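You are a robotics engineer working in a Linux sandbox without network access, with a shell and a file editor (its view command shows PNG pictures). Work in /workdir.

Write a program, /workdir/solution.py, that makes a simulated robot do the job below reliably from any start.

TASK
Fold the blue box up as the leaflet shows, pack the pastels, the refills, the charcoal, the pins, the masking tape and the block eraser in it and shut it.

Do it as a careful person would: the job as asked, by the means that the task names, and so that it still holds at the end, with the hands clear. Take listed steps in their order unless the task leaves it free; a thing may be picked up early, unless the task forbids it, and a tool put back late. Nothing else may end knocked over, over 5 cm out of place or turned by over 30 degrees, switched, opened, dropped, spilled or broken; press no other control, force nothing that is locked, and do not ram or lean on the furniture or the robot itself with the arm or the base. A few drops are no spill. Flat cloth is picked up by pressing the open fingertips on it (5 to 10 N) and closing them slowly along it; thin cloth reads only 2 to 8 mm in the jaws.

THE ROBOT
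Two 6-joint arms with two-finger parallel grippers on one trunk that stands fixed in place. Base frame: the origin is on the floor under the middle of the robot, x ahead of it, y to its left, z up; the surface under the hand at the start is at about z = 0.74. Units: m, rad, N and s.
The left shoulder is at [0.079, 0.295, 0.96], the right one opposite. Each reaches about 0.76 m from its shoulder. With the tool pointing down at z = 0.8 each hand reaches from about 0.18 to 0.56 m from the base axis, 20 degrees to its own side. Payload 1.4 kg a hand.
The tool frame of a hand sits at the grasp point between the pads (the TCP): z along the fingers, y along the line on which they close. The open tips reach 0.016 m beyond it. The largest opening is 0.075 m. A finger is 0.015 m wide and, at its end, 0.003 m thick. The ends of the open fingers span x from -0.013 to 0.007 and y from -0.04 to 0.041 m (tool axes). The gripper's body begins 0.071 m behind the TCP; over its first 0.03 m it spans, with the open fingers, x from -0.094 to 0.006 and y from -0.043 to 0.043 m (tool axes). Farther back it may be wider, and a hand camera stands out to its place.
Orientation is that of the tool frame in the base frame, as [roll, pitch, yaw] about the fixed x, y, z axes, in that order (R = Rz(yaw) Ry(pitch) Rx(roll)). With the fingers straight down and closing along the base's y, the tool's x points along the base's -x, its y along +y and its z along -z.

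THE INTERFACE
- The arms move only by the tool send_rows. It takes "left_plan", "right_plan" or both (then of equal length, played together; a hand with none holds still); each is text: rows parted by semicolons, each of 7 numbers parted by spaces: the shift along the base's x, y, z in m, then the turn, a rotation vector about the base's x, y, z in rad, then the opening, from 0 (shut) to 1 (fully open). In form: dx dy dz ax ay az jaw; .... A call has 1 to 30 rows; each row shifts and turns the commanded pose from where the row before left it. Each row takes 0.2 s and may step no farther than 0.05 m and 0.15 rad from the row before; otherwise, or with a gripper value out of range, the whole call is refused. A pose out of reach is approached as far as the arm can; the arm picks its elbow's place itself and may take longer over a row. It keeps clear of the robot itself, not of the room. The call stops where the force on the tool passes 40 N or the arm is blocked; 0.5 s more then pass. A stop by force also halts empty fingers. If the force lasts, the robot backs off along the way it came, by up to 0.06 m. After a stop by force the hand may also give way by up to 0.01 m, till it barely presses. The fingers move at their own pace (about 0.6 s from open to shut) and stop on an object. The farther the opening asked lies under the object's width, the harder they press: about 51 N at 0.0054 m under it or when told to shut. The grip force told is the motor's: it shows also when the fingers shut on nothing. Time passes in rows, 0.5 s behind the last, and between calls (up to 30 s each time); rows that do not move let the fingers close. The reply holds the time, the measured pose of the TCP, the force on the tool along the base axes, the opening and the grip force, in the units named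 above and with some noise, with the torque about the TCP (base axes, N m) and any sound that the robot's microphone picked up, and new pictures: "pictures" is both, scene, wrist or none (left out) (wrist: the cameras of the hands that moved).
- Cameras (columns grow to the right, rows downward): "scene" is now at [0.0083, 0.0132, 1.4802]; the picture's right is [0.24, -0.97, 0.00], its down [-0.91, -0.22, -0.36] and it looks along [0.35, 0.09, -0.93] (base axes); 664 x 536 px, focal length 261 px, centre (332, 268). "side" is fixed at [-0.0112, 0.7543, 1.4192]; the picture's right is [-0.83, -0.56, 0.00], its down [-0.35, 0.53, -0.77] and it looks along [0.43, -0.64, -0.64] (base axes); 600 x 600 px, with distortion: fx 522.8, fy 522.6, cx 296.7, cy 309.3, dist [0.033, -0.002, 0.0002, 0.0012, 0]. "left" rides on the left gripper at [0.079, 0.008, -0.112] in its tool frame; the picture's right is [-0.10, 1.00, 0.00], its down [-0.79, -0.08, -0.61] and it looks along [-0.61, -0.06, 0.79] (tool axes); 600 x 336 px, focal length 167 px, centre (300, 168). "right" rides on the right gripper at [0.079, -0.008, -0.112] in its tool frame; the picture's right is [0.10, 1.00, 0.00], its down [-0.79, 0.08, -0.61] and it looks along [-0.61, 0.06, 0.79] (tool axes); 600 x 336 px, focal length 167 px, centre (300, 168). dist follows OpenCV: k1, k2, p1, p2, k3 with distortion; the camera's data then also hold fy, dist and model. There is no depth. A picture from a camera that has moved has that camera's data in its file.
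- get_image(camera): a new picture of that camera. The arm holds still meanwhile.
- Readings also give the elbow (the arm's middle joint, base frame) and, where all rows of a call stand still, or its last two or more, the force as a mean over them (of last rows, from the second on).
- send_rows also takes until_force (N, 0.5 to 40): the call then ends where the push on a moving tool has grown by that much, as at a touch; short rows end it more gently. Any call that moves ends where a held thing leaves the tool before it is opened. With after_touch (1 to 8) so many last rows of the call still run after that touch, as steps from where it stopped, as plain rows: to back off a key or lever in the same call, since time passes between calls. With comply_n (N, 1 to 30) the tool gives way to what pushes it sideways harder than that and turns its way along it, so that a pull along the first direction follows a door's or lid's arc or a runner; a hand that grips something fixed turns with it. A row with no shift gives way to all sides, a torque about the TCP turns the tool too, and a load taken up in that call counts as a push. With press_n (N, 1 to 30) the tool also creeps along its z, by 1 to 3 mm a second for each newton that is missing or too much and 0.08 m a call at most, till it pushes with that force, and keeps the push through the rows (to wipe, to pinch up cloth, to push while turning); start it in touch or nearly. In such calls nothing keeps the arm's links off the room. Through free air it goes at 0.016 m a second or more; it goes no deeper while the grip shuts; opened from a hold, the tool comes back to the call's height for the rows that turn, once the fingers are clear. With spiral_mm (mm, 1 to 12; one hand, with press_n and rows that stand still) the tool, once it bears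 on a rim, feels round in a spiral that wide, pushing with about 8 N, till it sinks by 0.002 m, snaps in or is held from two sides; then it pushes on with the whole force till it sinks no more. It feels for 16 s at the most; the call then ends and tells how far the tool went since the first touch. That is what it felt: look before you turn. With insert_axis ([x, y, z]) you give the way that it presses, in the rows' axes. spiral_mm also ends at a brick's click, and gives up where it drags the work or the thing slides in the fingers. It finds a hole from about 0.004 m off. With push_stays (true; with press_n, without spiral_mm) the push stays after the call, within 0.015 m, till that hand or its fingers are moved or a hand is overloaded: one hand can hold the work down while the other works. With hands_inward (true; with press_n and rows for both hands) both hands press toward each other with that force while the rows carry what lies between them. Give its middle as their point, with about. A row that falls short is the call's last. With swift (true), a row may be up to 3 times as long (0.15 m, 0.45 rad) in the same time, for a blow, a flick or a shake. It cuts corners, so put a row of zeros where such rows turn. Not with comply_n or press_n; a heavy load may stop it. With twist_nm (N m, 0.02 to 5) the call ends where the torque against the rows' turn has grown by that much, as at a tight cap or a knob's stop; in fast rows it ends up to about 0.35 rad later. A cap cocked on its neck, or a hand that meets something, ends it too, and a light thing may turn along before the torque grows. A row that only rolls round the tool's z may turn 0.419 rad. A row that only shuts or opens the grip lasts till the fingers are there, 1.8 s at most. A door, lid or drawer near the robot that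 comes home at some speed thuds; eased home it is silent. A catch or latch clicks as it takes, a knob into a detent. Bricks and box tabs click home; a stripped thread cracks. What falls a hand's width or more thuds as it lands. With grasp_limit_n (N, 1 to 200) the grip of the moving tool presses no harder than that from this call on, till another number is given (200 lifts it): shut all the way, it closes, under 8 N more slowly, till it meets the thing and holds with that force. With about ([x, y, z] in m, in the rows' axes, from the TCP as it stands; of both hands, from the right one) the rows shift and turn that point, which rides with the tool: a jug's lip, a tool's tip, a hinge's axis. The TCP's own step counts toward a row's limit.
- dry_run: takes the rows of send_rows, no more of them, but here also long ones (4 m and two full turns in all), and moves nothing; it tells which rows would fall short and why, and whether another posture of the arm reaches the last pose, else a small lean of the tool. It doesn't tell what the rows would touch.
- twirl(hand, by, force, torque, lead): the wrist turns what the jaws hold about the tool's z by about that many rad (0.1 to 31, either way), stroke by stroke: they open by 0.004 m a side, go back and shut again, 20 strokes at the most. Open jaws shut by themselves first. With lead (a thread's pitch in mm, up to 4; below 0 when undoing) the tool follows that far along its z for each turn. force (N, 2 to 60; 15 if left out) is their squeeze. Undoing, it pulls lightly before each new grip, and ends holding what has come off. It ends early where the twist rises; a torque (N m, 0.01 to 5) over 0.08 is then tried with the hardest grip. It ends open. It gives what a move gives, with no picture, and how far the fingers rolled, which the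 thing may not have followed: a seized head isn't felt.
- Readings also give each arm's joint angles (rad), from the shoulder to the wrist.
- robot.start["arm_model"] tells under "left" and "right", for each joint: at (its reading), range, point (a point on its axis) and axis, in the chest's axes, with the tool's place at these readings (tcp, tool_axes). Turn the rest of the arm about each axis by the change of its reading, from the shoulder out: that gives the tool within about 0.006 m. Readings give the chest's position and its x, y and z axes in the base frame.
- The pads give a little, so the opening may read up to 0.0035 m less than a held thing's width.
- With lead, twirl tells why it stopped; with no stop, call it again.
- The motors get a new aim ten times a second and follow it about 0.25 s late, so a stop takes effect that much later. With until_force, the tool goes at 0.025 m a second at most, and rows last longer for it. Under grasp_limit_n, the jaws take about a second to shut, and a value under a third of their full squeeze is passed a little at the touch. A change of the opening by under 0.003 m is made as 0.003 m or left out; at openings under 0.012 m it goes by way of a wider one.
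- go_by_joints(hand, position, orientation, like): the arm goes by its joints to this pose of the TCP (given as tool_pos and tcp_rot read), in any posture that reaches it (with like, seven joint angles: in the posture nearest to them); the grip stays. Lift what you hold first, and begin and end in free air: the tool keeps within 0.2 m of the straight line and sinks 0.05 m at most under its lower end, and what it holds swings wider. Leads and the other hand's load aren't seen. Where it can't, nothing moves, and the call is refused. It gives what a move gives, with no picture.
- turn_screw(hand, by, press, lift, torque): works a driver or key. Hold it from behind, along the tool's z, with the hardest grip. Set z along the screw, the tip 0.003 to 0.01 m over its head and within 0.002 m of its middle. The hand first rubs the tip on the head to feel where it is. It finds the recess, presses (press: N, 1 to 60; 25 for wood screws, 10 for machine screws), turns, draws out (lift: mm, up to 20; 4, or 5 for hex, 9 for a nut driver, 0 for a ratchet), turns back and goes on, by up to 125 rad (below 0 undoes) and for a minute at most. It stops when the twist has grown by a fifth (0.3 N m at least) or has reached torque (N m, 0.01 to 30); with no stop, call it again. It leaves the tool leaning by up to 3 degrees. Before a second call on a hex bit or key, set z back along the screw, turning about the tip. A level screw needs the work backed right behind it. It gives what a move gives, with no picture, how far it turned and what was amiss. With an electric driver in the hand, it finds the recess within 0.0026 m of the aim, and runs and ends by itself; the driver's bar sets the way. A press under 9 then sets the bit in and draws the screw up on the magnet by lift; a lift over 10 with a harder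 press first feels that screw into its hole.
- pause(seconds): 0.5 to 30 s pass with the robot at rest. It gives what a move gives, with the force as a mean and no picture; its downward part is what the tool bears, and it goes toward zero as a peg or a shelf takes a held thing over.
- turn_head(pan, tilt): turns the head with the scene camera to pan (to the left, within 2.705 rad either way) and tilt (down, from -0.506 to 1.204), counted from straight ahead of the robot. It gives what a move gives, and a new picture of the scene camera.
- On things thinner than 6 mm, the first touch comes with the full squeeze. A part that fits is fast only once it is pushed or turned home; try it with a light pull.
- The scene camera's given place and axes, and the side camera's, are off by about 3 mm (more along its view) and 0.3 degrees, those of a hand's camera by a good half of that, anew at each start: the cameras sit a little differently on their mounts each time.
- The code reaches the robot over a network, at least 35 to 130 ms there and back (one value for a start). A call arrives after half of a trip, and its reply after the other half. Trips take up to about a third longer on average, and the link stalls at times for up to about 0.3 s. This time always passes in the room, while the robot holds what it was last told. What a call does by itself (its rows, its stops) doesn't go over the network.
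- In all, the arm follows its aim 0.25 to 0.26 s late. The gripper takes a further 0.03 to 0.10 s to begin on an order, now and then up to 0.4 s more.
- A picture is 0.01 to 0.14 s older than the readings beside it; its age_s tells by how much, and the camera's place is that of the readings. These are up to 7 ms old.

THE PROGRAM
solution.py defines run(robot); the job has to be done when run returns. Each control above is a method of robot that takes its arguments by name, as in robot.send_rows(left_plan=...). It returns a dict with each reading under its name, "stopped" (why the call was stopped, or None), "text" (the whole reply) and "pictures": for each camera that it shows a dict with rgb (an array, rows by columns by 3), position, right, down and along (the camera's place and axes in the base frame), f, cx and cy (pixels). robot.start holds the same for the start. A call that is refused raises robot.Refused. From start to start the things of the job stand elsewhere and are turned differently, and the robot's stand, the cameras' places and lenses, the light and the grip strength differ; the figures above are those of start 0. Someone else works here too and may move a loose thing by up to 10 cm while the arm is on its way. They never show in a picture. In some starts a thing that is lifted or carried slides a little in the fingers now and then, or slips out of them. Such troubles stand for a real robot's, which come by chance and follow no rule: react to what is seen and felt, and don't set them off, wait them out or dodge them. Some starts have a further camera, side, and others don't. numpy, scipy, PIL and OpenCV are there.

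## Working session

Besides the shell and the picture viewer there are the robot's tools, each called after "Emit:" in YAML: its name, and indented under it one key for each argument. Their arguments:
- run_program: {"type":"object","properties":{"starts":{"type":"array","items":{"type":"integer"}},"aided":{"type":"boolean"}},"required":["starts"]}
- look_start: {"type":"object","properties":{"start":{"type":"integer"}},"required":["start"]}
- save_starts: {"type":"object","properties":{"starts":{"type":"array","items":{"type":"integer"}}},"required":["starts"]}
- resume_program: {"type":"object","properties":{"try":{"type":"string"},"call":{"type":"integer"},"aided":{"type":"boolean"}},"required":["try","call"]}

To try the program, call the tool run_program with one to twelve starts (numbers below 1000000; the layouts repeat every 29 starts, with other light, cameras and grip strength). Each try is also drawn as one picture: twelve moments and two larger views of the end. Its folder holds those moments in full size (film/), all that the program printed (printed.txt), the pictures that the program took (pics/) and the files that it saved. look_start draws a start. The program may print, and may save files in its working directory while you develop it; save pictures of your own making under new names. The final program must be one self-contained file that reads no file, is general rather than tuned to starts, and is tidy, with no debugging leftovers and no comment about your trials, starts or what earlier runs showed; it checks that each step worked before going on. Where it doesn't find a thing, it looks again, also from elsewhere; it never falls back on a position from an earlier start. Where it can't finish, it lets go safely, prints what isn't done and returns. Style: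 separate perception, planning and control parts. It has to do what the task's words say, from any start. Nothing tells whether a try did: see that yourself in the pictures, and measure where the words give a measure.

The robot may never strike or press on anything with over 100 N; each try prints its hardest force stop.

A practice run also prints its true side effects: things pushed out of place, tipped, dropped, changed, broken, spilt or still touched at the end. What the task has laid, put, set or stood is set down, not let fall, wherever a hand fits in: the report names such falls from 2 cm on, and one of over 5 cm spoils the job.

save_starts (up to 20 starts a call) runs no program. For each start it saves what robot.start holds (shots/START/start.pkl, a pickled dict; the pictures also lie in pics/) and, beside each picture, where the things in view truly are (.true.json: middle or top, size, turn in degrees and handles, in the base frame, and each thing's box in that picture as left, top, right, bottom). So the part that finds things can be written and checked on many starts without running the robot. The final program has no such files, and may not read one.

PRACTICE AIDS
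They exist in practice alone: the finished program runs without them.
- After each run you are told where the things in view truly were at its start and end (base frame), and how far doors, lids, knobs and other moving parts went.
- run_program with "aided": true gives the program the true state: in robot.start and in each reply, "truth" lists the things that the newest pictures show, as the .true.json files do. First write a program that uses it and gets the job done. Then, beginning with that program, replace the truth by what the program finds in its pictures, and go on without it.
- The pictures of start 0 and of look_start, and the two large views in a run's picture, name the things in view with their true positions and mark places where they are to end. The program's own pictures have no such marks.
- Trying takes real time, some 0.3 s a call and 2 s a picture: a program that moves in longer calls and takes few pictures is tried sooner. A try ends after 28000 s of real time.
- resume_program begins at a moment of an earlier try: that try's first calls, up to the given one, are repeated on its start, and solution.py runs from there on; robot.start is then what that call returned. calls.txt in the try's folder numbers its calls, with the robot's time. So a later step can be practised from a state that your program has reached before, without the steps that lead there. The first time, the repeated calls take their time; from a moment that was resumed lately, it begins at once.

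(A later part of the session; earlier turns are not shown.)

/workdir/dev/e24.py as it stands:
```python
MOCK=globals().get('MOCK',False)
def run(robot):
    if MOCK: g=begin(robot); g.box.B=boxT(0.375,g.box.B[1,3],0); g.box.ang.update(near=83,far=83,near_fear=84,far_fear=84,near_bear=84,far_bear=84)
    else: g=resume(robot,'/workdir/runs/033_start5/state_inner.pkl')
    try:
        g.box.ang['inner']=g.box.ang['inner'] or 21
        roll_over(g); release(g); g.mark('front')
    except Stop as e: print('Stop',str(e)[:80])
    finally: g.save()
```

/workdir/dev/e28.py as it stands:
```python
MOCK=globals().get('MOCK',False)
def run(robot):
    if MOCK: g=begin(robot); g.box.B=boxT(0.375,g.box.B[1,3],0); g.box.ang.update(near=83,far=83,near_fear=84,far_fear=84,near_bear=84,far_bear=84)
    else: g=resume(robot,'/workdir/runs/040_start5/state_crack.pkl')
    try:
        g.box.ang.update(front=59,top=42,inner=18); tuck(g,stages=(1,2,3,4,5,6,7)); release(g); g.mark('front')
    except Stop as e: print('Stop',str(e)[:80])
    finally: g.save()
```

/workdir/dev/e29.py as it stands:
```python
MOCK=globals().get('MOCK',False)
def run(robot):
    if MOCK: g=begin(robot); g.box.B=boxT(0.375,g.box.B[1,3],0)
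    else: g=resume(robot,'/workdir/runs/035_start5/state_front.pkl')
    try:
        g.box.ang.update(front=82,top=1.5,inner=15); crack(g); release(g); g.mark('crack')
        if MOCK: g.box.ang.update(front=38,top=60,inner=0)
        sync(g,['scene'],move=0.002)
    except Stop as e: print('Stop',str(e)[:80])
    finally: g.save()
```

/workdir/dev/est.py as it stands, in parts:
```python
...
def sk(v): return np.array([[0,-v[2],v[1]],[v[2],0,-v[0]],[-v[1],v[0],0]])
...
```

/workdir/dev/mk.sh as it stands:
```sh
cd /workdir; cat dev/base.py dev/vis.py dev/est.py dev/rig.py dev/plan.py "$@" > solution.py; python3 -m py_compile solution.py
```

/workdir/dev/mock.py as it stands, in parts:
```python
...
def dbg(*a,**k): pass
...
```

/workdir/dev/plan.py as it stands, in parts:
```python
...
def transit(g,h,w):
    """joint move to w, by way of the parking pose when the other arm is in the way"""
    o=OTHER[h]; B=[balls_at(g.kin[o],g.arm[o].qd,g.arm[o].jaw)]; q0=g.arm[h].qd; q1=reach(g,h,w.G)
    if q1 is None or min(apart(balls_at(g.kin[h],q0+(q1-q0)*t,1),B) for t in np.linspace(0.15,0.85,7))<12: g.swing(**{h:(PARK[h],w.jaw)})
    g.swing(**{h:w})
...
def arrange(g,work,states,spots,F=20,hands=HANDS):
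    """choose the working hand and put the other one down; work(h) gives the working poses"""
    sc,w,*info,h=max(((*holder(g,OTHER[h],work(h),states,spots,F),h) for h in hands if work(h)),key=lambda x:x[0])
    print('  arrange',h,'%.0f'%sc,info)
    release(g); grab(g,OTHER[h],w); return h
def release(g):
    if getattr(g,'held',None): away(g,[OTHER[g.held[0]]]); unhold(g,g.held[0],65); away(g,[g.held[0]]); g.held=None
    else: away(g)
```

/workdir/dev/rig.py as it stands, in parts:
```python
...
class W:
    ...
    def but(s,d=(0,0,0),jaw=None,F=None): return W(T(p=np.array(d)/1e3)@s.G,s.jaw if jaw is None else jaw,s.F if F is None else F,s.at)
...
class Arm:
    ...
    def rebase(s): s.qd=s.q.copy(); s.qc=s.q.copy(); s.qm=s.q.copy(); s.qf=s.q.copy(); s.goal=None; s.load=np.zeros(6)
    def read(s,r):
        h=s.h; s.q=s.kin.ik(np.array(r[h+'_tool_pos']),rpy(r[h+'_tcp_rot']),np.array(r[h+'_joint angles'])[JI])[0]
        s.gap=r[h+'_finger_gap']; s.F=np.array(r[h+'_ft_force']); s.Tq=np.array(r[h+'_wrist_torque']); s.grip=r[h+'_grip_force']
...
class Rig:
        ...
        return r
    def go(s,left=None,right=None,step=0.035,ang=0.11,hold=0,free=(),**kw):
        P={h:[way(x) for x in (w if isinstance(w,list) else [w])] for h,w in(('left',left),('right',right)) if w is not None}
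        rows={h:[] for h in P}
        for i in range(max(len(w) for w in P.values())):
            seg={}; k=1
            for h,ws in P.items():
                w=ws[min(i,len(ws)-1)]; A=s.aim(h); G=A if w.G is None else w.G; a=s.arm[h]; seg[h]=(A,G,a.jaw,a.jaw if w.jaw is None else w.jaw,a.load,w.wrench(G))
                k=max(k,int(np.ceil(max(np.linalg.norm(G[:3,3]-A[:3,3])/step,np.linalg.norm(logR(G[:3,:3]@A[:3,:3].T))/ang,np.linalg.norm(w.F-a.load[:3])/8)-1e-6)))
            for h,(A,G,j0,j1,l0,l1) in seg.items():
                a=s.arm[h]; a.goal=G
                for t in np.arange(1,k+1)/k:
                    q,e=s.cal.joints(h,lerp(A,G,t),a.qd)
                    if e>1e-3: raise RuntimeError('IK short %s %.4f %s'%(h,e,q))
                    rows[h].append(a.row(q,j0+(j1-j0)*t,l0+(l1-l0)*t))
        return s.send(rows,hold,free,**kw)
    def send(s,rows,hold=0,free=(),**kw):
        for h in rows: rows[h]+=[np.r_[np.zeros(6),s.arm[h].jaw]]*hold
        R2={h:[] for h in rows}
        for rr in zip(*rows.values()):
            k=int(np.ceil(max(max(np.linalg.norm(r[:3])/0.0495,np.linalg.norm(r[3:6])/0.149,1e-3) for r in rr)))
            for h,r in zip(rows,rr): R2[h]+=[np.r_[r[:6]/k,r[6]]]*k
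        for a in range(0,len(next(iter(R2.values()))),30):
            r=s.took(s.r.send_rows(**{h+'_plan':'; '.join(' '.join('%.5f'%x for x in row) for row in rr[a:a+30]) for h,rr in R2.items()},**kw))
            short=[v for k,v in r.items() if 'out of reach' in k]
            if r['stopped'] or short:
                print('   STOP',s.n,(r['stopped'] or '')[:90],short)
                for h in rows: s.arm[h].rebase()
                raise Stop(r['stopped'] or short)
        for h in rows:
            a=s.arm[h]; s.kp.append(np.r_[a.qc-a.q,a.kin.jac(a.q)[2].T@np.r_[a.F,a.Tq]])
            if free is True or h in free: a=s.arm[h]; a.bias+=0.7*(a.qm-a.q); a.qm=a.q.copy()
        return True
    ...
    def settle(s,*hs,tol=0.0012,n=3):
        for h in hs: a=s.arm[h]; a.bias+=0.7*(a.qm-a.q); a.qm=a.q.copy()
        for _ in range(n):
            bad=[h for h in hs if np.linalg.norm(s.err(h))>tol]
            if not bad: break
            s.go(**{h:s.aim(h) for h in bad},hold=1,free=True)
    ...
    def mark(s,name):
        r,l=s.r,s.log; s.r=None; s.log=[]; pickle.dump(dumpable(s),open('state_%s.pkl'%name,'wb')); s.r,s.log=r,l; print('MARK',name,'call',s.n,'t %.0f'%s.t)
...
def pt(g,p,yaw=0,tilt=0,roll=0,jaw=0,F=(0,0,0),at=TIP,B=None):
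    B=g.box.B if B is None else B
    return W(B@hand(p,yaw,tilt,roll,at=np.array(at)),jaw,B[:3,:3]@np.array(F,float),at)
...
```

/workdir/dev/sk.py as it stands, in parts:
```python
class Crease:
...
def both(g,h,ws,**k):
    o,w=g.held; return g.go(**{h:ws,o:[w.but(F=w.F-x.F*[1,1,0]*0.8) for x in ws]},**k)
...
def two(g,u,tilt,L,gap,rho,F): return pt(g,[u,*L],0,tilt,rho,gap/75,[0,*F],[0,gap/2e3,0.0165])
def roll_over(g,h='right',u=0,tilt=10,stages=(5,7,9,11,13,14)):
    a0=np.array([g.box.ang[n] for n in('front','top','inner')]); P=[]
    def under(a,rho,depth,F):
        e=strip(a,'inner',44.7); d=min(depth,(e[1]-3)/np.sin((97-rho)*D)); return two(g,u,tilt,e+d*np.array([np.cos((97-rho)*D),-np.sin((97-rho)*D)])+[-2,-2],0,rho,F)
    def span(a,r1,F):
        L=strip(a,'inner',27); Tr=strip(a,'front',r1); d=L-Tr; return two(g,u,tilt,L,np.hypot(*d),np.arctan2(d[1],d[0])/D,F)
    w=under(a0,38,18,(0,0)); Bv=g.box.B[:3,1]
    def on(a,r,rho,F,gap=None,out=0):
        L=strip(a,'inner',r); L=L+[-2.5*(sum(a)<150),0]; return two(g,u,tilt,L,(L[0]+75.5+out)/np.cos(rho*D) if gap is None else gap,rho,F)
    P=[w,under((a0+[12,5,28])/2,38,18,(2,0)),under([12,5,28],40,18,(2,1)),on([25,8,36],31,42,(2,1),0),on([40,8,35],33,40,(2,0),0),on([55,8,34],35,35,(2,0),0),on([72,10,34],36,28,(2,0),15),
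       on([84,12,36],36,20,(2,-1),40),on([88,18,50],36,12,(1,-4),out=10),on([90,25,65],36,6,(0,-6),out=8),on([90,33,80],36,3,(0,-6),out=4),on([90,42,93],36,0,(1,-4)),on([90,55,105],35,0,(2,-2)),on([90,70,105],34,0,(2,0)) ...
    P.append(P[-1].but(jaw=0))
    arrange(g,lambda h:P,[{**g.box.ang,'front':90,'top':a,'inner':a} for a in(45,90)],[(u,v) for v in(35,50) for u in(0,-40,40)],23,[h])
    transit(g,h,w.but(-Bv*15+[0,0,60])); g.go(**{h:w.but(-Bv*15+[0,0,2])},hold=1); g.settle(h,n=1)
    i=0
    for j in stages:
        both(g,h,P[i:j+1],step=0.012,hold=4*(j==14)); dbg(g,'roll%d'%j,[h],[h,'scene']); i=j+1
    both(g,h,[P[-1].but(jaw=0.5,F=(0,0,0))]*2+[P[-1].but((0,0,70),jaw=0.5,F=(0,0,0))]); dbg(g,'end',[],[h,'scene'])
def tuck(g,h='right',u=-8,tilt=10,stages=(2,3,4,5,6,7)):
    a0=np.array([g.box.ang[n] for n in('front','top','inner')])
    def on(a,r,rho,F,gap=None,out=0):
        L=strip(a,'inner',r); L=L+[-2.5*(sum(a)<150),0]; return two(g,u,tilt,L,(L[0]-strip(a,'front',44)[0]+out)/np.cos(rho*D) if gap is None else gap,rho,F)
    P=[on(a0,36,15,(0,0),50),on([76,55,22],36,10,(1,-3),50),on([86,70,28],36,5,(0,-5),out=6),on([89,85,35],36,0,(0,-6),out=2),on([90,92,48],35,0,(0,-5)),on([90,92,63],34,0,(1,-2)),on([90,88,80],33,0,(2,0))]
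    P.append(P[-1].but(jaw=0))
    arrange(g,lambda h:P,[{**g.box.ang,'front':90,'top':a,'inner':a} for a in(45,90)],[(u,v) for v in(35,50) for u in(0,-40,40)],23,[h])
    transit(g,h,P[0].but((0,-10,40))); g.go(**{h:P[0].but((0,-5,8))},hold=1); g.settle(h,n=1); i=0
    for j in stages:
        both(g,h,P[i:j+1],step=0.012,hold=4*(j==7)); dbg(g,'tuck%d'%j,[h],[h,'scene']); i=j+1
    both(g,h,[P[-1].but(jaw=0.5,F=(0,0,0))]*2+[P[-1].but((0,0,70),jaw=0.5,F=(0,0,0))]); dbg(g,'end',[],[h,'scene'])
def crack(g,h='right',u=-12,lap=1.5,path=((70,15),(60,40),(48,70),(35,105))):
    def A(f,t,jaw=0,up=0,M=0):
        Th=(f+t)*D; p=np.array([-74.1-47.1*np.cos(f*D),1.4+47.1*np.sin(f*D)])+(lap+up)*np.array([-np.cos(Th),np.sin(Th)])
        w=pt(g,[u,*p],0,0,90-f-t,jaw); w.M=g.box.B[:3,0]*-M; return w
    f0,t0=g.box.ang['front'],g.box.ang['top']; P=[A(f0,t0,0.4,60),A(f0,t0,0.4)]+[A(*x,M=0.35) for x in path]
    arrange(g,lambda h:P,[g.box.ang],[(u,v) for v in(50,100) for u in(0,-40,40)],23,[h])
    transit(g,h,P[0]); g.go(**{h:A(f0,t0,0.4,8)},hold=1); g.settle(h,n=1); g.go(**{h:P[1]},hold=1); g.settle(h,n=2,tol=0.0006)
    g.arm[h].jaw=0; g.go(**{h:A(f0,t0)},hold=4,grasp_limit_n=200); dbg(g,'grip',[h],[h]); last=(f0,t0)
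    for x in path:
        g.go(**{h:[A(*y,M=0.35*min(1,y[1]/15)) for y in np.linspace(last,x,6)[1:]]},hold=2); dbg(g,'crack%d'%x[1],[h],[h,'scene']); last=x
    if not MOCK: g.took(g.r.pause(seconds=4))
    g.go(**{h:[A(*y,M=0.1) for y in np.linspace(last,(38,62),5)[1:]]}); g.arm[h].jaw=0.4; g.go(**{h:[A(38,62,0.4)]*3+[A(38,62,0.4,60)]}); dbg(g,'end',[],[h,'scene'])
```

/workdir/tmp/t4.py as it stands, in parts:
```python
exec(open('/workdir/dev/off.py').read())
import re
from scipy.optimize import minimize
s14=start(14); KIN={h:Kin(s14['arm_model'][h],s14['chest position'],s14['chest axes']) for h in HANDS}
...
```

```bash
cd /workdir && python3 - <<'EOF'
s=open('/workdir/dev/rig.py').read()
s=s.replace("""        rows={h:[] for h in P}
        for i in range(max(len(w) for w in P.values())):""","""        rows={h:[] for h in P}; idx=[]
        for i in range(max(len(w) for w in P.values())):""")
s=s.replace("""            for h,(A,G,j0,j1,l0,l1) in seg.items():""","""            idx+=[i]*k
            for h,(A,G,j0,j1,l0,l1) in seg.items():""")
s=s.replace("""        return s.send(rows,hold,free,**kw)
""","""        try: return s.send(rows,hold,free,**kw)
        except Stop as e:
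            if 'left the tool' not in str(e) or again>3: raise
            i=idx[min(s.row,len(idx)-1)]; return s.go(**{h:w[min(i,len(w)-1):] for h,w in P.items()},step=step,ang=ang,hold=hold,free=free,again=again+1,**kw)
""").replace("hold=0,free=(),**kw):\n        P=","hold=0,free=(),again=0,**kw):\n        P=")
s=s.replace("""                for h in rows: s.arm[h].rebase()
""","""                for h in rows: s.arm[h].rebase()
                m=re.search(r'row (\\d+)',r['stopped'] or ''); s.row=a+(int(m.group(1))-1 if m else 0)
""")
s="import re\n"+s
open('/workdir/dev/rig.py','w').write(s)
s=open('/workdir/dev/sk.py').read()
a=s.index("    P=[on(a0,36,15,(0,0),50)"); b=s.index("    P.append(P[-1].but(jaw=0))",a)
s=s[:a]+"    P=[on(a0,36,15,(0,0),50),on([74,55,22],36,10,(1,-3),50),on([82,70,30],36,5,(0,-5),out=6),on([84,85,38],36,0,(-1,-6),out=2),on([86,92,48],35,0,(-1,-5)),on([88,95,60],35,0,(0,-2)),on([90,90,76],35,0,(1,0))]\n"+s[b:]
open('/workdir/dev/sk.py','w').write(s)
EOF
sed -i 's/stages=(1,2,3,4,5,6,7)/stages=(3,4,5,6,7)/' dev/e28.py; python3 dev/mock.py dev/plan.py,dev/sk.py,dev/e28.py 5 && bash dev/mk.sh dev/sk.py dev/e28.py
```

```text
5 y-107 t30  
```

Emit:
resume_program:
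  try: "040_start5"
  call: 127
  aided: true

```text
start 5: the program ran to its end; ended at 181 s after 29 calls; force stops 0; side effects: none; picture: runs/042_start5/film.png
truly, at the start (base frame, m): blue box middle [0.441, -0.107, 0.741], turned 6.0 degrees; pastels middle [0.598, 0.316, 0.753], turned 93.0 degrees; blue box inside top [0.441, -0.105, 0.743], turned 6.0 degrees; refills middle [0.484, -0.518, 0.753], turned 32.0 degrees; charcoal middle [0.513, 0.318, 0.753], turned 83.0 degrees; pins middle [0.444, -0.443, 0.753], turned 22.0 degrees; masking tape middle [0.428, 0.32, 0.754], turned 92.0 degrees; block eraser middle [0.404, -0.368, 0.753], turned 31.0 degrees; cork pad middle [0.444, -0.443, 0.742], turned 28.0 degrees; felt pad middle [0.513, 0.318, 0.742], turned 89.0 degrees; square button middle [0.58, -0.585, 0.748], turned -90.0 degrees; rocker button middle [0.58, -0.53, 0.748], turned -90.0 degrees; blue box lid flap middle [0.413, 0.17, 0.741], turned to 0.0 degrees (shut 90.0, open 0.0); handset back shell middle [0.553, -0.74, 0.75], turned -90.0 degrees; big round button middle [0.63, -0.585, 0.748], turned -90.0 degrees; square button middle [0.63, -0.53, 0.748], turned -90.0 degrees
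truly, at the end (base frame, m): blue box middle [0.387, -0.105, 0.741], turned 0.0 degrees; pastels middle [0.598, 0.316, 0.753], turned 93.0 degrees; blue box inside top [0.387, -0.103, 0.743], turned 0.0 degrees; refills middle [0.484, -0.518, 0.753], turned 32.0 degrees; charcoal middle [0.513, 0.318, 0.753], turned 83.0 degrees; pins middle [0.444, -0.443, 0.753], turned 22.0 degrees; masking tape middle [0.428, 0.32, 0.754], turned 92.0 degrees; block eraser middle [0.404, -0.368, 0.753], turned 31.0 degrees; cork pad middle [0.444, -0.443, 0.742], turned 28.0 degrees; blue box left front ear middle [0.267, -0.205, 0.742], turned to 0.2 degrees (shut 90.0, open 0.0); blue box wall top middle [0.387, -0.187, 0.79], turned to 60.0 degrees (shut 90.0, open 0.0); blue box inner wall middle [0.387, -0.163, 0.799], turned to 25.0 degrees (shut 90.0, open 0.0); blue box front wall middle [0.387, -0.184, 0.765], turned to 76.4 degrees (shut 90.0, open 0.0); felt pad middle [0.513, 0.318, 0.742], turned 89.0 degrees; blue box lid flap middle [0.385, 0.174, 0.742], turned to 0.1 degrees (shut 90.0, open 0.0); rocker button middle [0.58, -0.53, 0.748], turned -90.0 degrees
truly, parts that move: blue box lid flap turns from 90 (shut) to 0 (open) degrees: 0 at the start, 0 to 0.1 on the way, 0.1 at the end; blue box inner wall turns from 90 (shut) to 0 (open) degrees: 17.6 at the start, 17.6 to 51.2 on the way, 25 at the end; blue box left front ear turns from 90 (shut) to 0 (open) degrees: 0.1 at the start, 0.1 to 0.2 on the way, 0.2 at the end; blue box wall top turns from 90 (shut) to 0 (open) degrees: 42 at the start, 42 to 106.9 on the way, 60 at the end; blue box front wall turns from 90 (shut) to 0 (open) degrees: 59 at the start, 59 to 96.1 on the way, 76.4 at the end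; blue box back wall turns from 90 (shut) to 0 (open) degrees: -0 at the start, -0 to 0.3 on the way, 0.1 at the end; blue box left side turns from 90 (shut) to 0 (open) degrees: 0.1 at the start, 0.1 to 0.2 on the way, 0.2 at the end; blue box left back ear turns from 90 (shut) to 0 (open) degrees: 0.7 at the start, 0.7 to 0.7 on the way, 0.7 at the end
  arrange right 27 [(0, 35), -74, 42]
#138 tuck3 |r -6,-40,33.1 -6,-82,33.0 F-5,-2,3 g42.8/0 |box 387,-106,741 y0 t0 wall_top=83 inner_wall=38 front_wall=92
#141 tuck4 |r -6,-46,22.1 -6,-79,22.0 F-4,1,4 g33.0/1 |box 387,-106,741 y0 t0 wall_top=97 inner_wall=43 front_wall=96
#144 tuck5 |r -6,-50,19.3 -6,-75,19.0 F-2,1,9 g25.5/3 |box 388,-106,741 y0 t0 wall_top=102 inner_wall=46 front_wall=95
#147 tuck6 |r -8,-53,18.8 -7,-74,18.4 F0,-3,16 g21.3/28 |box 388,-106,741 y0 t0 inner_wall=47 wall_top=107 front_wall=90
#150 tuck7 |r -8,-53,18.8 -7,-74,18.4 F-2,-6,16 g20.7/52 |box 388,-106,741 y0 t0 inner_wall=51 wall_top=104
#153 end |box 388,-106,741 y0 t0 inner_wall=25 wall_top=60 front_wall=76
MARK front call 156 t 181
```

```bash
cd /workdir && python3 - <<'EOF'
s=open('/workdir/dev/sk.py').read()
a=s.index("on([86,92,48],35,0,(-1,-5))"); b=s.index("    arrange(g,lambda h:P",a)
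s=s[:a]+"two(g,u,tilt,(-45,21),32,-2,(0,-3)),two(g,u,tilt,(-46,13),30,-4,(0,0)),two(g,u,tilt,(-66,14),9.5,-4,(0,0)).but(jaw=0)]\n    P.append(two(g,u,tilt,(-66,13),9.5,6,(0,-10)).but(jaw=0))\n"+s[b:]
s=s.replace("hold=4*(j==7))","hold=4*(j>=6))")
open('/workdir/dev/sk.py','w').write(s)
s=open('/workdir/dev/e28.py').read()
s=s.replace("040_start5/state_crack","042_start5/state_front").replace("front=59,top=42,inner=18","front=76,top=60,inner=25").replace("(3,4,5,6,7)","(4,5,6,7)")
open('/workdir/dev/e28.py','w').write(s)
EOF
sed -i 's/on(\[74,55,22\],36,10,(1,-3),50),on(\[82,70,30\]/on([78,62,26],36,10,(1,-3),50),on([82,70,30]/' dev/sk.py; python3 dev/mock.py dev/plan.py,dev/sk.py,dev/e28.py 5 && bash dev/mk.sh dev/sk.py dev/e28.py
```

```text
5 y-107 t30  
```

Emit:
resume_program:
  try: "042_start5"
  call: 156
  aided: true

```text
start 5: the program ran to its end; ended at 214 s after 26 calls; force stops 0; side effects: none; picture: runs/043_start5/film.png
truly, at the start (base frame, m): blue box middle [0.441, -0.107, 0.741], turned 6.0 degrees; pastels middle [0.598, 0.316, 0.753], turned 93.0 degrees; blue box inside top [0.441, -0.105, 0.743], turned 6.0 degrees; refills middle [0.484, -0.518, 0.753], turned 32.0 degrees; charcoal middle [0.513, 0.318, 0.753], turned 83.0 degrees; pins middle [0.444, -0.443, 0.753], turned 22.0 degrees; masking tape middle [0.428, 0.32, 0.754], turned 92.0 degrees; block eraser middle [0.404, -0.368, 0.753], turned 31.0 degrees; cork pad middle [0.444, -0.443, 0.742], turned 28.0 degrees; felt pad middle [0.513, 0.318, 0.742], turned 89.0 degrees; square button middle [0.58, -0.585, 0.748], turned -90.0 degrees; rocker button middle [0.58, -0.53, 0.748], turned -90.0 degrees; blue box lid flap middle [0.413, 0.17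, 0.741], turned to 0.0 degrees (shut 90.0, open 0.0); handset back shell middle [0.553, -0.74, 0.75], turned -90.0 degrees; big round button middle [0.63, -0.585, 0.748], turned -90.0 degrees; square button middle [0.63, -0.53, 0.748], turned -90.0 degrees
truly, at the end (base frame, m): blue box middle [0.387, -0.104, 0.741], turned 0.0 degrees; pastels middle [0.598, 0.316, 0.753], turned 93.0 degrees; blue box inside top [0.387, -0.102, 0.743], turned 0.0 degrees; refills middle [0.484, -0.518, 0.753], turned 32.0 degrees; charcoal middle [0.513, 0.318, 0.753], turned 83.0 degrees; pins middle [0.444, -0.443, 0.753], turned 22.0 degrees; masking tape middle [0.428, 0.32, 0.754], turned 92.0 degrees; block eraser middle [0.404, -0.368, 0.753], turned 31.0 degrees; cork pad middle [0.444, -0.443, 0.742], turned 28.0 degrees; blue box left front ear middle [0.267, -0.205, 0.742], turned to 0.2 degrees (shut 90.0, open 0.0); blue box wall top middle [0.387, -0.187, 0.79], turned to 60.9 degrees (shut 90.0, open 0.0); blue box front wall middle [0.387, -0.184, 0.765], turned to 76.5 degrees (shut 90.0, open 0.0); blue box inner wall middle [0.387, -0.161, 0.79], turned to 46.7 degrees (shut 90.0, open 0.0); felt pad middle [0.513, 0.318, 0.742], turned 89.0 degrees; blue box lid flap middle [0.385, 0.174, 0.742], turned to 0.1 degrees (shut 90.0, open 0.0); rocker button middle [0.58, -0.53, 0.748], turned -90.0 degrees
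truly, parts that move: blue box lid flap turns from 90 (shut) to 0 (open) degrees: 0 at the start, 0 to 0.1 on the way, 0.1 at the end; blue box inner wall turns from 90 (shut) to 0 (open) degrees: 17.6 at the start, 17.6 to 92.1 on the way, 46.7 at the end; blue box left front ear turns from 90 (shut) to 0 (open) degrees: 0.1 at the start, 0.1 to 0.2 on the way, 0.2 at the end; blue box wall top turns from 90 (shut) to 0 (open) degrees: 42 at the start, 42 to 106.9 on the way, 60.9 at the end; blue box front wall turns from 90 (shut) to 0 (open) degrees: 59 at the start, 59 to 103.8 on the way, 76.5 at the end; blue box back wall turns from 90 (shut) to 0 (open) degrees: -0 at the start, -0 to 0.3 on the way, 0.1 at the end; blue box left side turns from 90 (shut) to 0 (open) degrees: 0.1 at the start, 0.1 to 0.3 on the way, 0.3 at the end; blue box left back ear turns from 90 (shut) to 0 (open) degrees: 0.7 at the start, 0.7 to 0.7 on the way, 0.7 at the end
  arrange right 27 [(0, 35), -74, 42]
#167 tuck4 |r -5,-42,22.5 -5,-73,23.0 F-4,-2,4 g31.6/0 |box 387,-105,741 y0 t0 wall_top=97 inner_wall=38 front_wall=102
#170 tuck5 |r -4,-40,18.4 -5,-71,19.6 F1,1,10 g30.8/10 |box 387,-105,741 y0 t0 front_wall=104
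#173 tuck6 |r -5,-53,21.6 -6,-74,22.1 F1,-0,12 g20.7/54 |box 387,-105,741 y0 t0 wall_top=105 inner_wall=47 front_wall=91
#176 tuck7 |r -6,-64,21.8 -6,-76,20.4 F1,-3,26 g11.8/52 |box 387,-105,741 y0 t0 wall_top=81 inner_wall=92 front_wall=84
#179 end |box 387,-105,741 y0 t0 wall_top=61 inner_wall=47 front_wall=76
MARK front call 182 t 214
```

```bash
cd /workdir && python3 - <<'EOF'
s=open('/workdir/dev/sk.py').read()
a=s.index("def crack(")
s=s[:a]+'''def chain(a,r):
    """point (v,z) on the strip's middle plane, r beyond the inner crease (below 0: on the wall top)"""
    f,t,i=np.cumsum(a)*D; e=lambda x:np.array([-np.cos(x),np.sin(x)])
    return np.array([-74.1,1.4])+47.1*e(f)+(6.7+min(r,0))*e(t)+max(r,0)*e(i)
def crack(g,h='right',u=-15,lap=1.5):
    def K(p,Th,gap=2.8,M=0,F=(0,0)):
        w=pt(g,[u,*p],0,0,90-Th,0 if gap<3 else gap/75,[0,*F],[-0.0015,(1.4-gap/2)/1e3,0.0165]); w.M=g.box.B[:3,0]*-M; return w
    A=lambda a,r,*x,**k:K(chain(a,r),sum(a),*x,**k); line=lambda a,b,r,M,n=6:[A(x,r,M=M) for x in np.linspace(a,b,n)[1:]]
    a0=[g.box.ang[n] for n in('front','top','inner')]; e=chain(a0,44.7); d=min(16,(e[1]-5.5)/np.sin(43*D)); p0=e+d*np.array([np.cos(43*D),-np.sin(43*D)]); deep=lap-6.7
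    P=[K(p0+[-25,50],43,25),K(p0+[-14,1],43,25),K(p0+[-2,0],43,25),A([8,5,32],41-d,25,F=(1,2)),A([30,6,28],25,25,F=(3,1)),A([55,5,25],20,25,F=(3,0)),A([80,4,24],16,25,F=(3,0)),A([70,2,20],10,20),A([62,2,20],6,14)]
    arrange(g,lambda h:P+[A([35,10,100],6),A([35,105,0],deep),A([40,62,0],55,30)],[g.box.ang],[(u,v) for v in(50,100) for u in(0,-40,40)],23,[h])
    transit(g,h,P[0]); g.go(**{h:P[1]},hold=1); g.settle(h,n=1); both(g,h,P[2:4],step=0.01); dbg(g,'wedge',[h],[h]); both(g,h,P[4:7],step=0.015); dbg(g,'raised',[h],[h]); g.go(**{h:P[7:]},hold=1)
    g.arm[h].jaw=0; g.go(**{h:A([62,2,20],6)},hold=3,grasp_limit_n=200); dbg(g,'grip1',[h],[h])
    g.go(**{h:line([62,2,20],[35,10,100],6,0.25,10)},hold=5); dbg(g,'bent1',[h],[h]); g.go(**{h:line([35,10,100],[62,2,12],6,0,8)}); dbg(g,'back',[h],[h])
    g.arm[h].jaw=14/75; g.go(**{h:[A([62,2,8],6,14)]*3+[A([62,0,0],deep,14)]},hold=1); g.settle(h,n=2,tol=0.0006)
    g.arm[h].jaw=0; g.go(**{h:A([62,0,0],deep)},hold=4); dbg(g,'grip2',[h],[h])
    g.go(**{h:line([62,0,0],[55,40,0],deep,0.35)+line([55,40,0],[32,110,0],deep,0.3,9)},hold=15); dbg(g,'bent2',[h],[h])
    g.go(**{h:line([32,110,0],[42,65,0],deep,0.05,5)}); g.arm[h].jaw=0.5; g.go(**{h:[A([42,65,0],deep,25).but(jaw=0.5)]*3+[A([42,65,0],60,25).but(jaw=0.5)]}); dbg(g,'end',[],[h,'scene'])
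'''
open('/workdir/dev/sk.py','w').write(s)
s=open('/workdir/dev/e24.py').read()
s=s.replace("roll_over(g); release(g); g.mark('front')","crack(g); release(g); g.mark('crack')")
open('/workdir/dev/e29.py','w').write(s)
EOF
V=1 python3 dev/mock.py dev/plan.py,dev/sk.py,dev/e29.py 5 4 0 && bash dev/mk.sh dev/sk.py dev/e29.py
```

```text
  arrange right 25 [(-40, 100), -48, 42]
5 y-107 t55  
  arrange right 26 [(-40, 100), -56, 42]
4 y-202 t56  
  arrange right -99 []Traceback (most recent call last):
  File "/workdir/dev/mock.py", line 45, in <module>
    try: run(r)
         ~~~^^^
  File "EXP", line 214, in run
  File "EXP", line 199, in crack
  File "EXP", line 55, in arrange
  File "EXP", line 48, in grab
    print(n,'y%.0f t%.0f'%(truth(n)['blue box']['centre'][1]*1e3,G[0].t),'; '.join('%s %s %.0f%s'%(*k,v[0],v[1] and ' '+v[1]) for k,v in TIGHT.items()),err)
                 ^^^^^
AttributeError: 'NoneType' object has no attribute 'but'
```

```bash
cd /workdir; ls; ls dev; cat dev/mk.sh; wc -l dev/*.py
```

```text
__pycache__
dev
pics
runs
shots
solution.py
start0
tmp
base.py
base0.py
e1.py
e10.py
e11.py
e12.py
e13.py
e14.py
e15.py
e16.py
e17.py
e18.py
e19.py
e2.py
e20.py
e21.py
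e22.py
e23.py
e24.py
e25.py
e26.py
e27.py
e28.py
e29.py
e3.py
e4.py
e5.py
e6.py
e7.py
e8.py
e9.py
est.py
mk.sh
mock.py
mont.py
off.py
plan.py
rig.py
sk.py
view.py
vis.py
cd /workdir; cat dev/base.py dev/vis.py dev/est.py dev/rig.py dev/plan.py "$@" > solution.py; python3 -m py_compile solution.py
   41 dev/base.py
   82 dev/base0.py
   18 dev/e1.py
   13 dev/e10.py
   19 dev/e11.py
   38 dev/e12.py
   10 dev/e13.py
   25 dev/e14.py
   11 dev/e15.py
   18 dev/e16.py
   13 dev/e17.py
   11 dev/e18.py
   15 dev/e19.py
   19 dev/e2.py
   10 dev/e20.py
   15 dev/e21.py
   10 dev/e22.py
   10 dev/e23.py
    9 dev/e24.py
   10 dev/e25.py
    8 dev/e26.py
   11 dev/e27.py
    8 dev/e28.py
    9 dev/e29.py
   15 dev/e3.py
   15 dev/e4.py
   16 dev/e5.py
   17 dev/e6.py
   18 dev/e7.py
   21 dev/e8.py
   15 dev/e9.py
   98 dev/est.py
   48 dev/mock.py
   19 dev/mont.py
   23 dev/off.py
   58 dev/plan.py
  174 dev/rig.py
  147 dev/sk.py
   26 dev/view.py
  118 dev/vis.py
 1261 total
```

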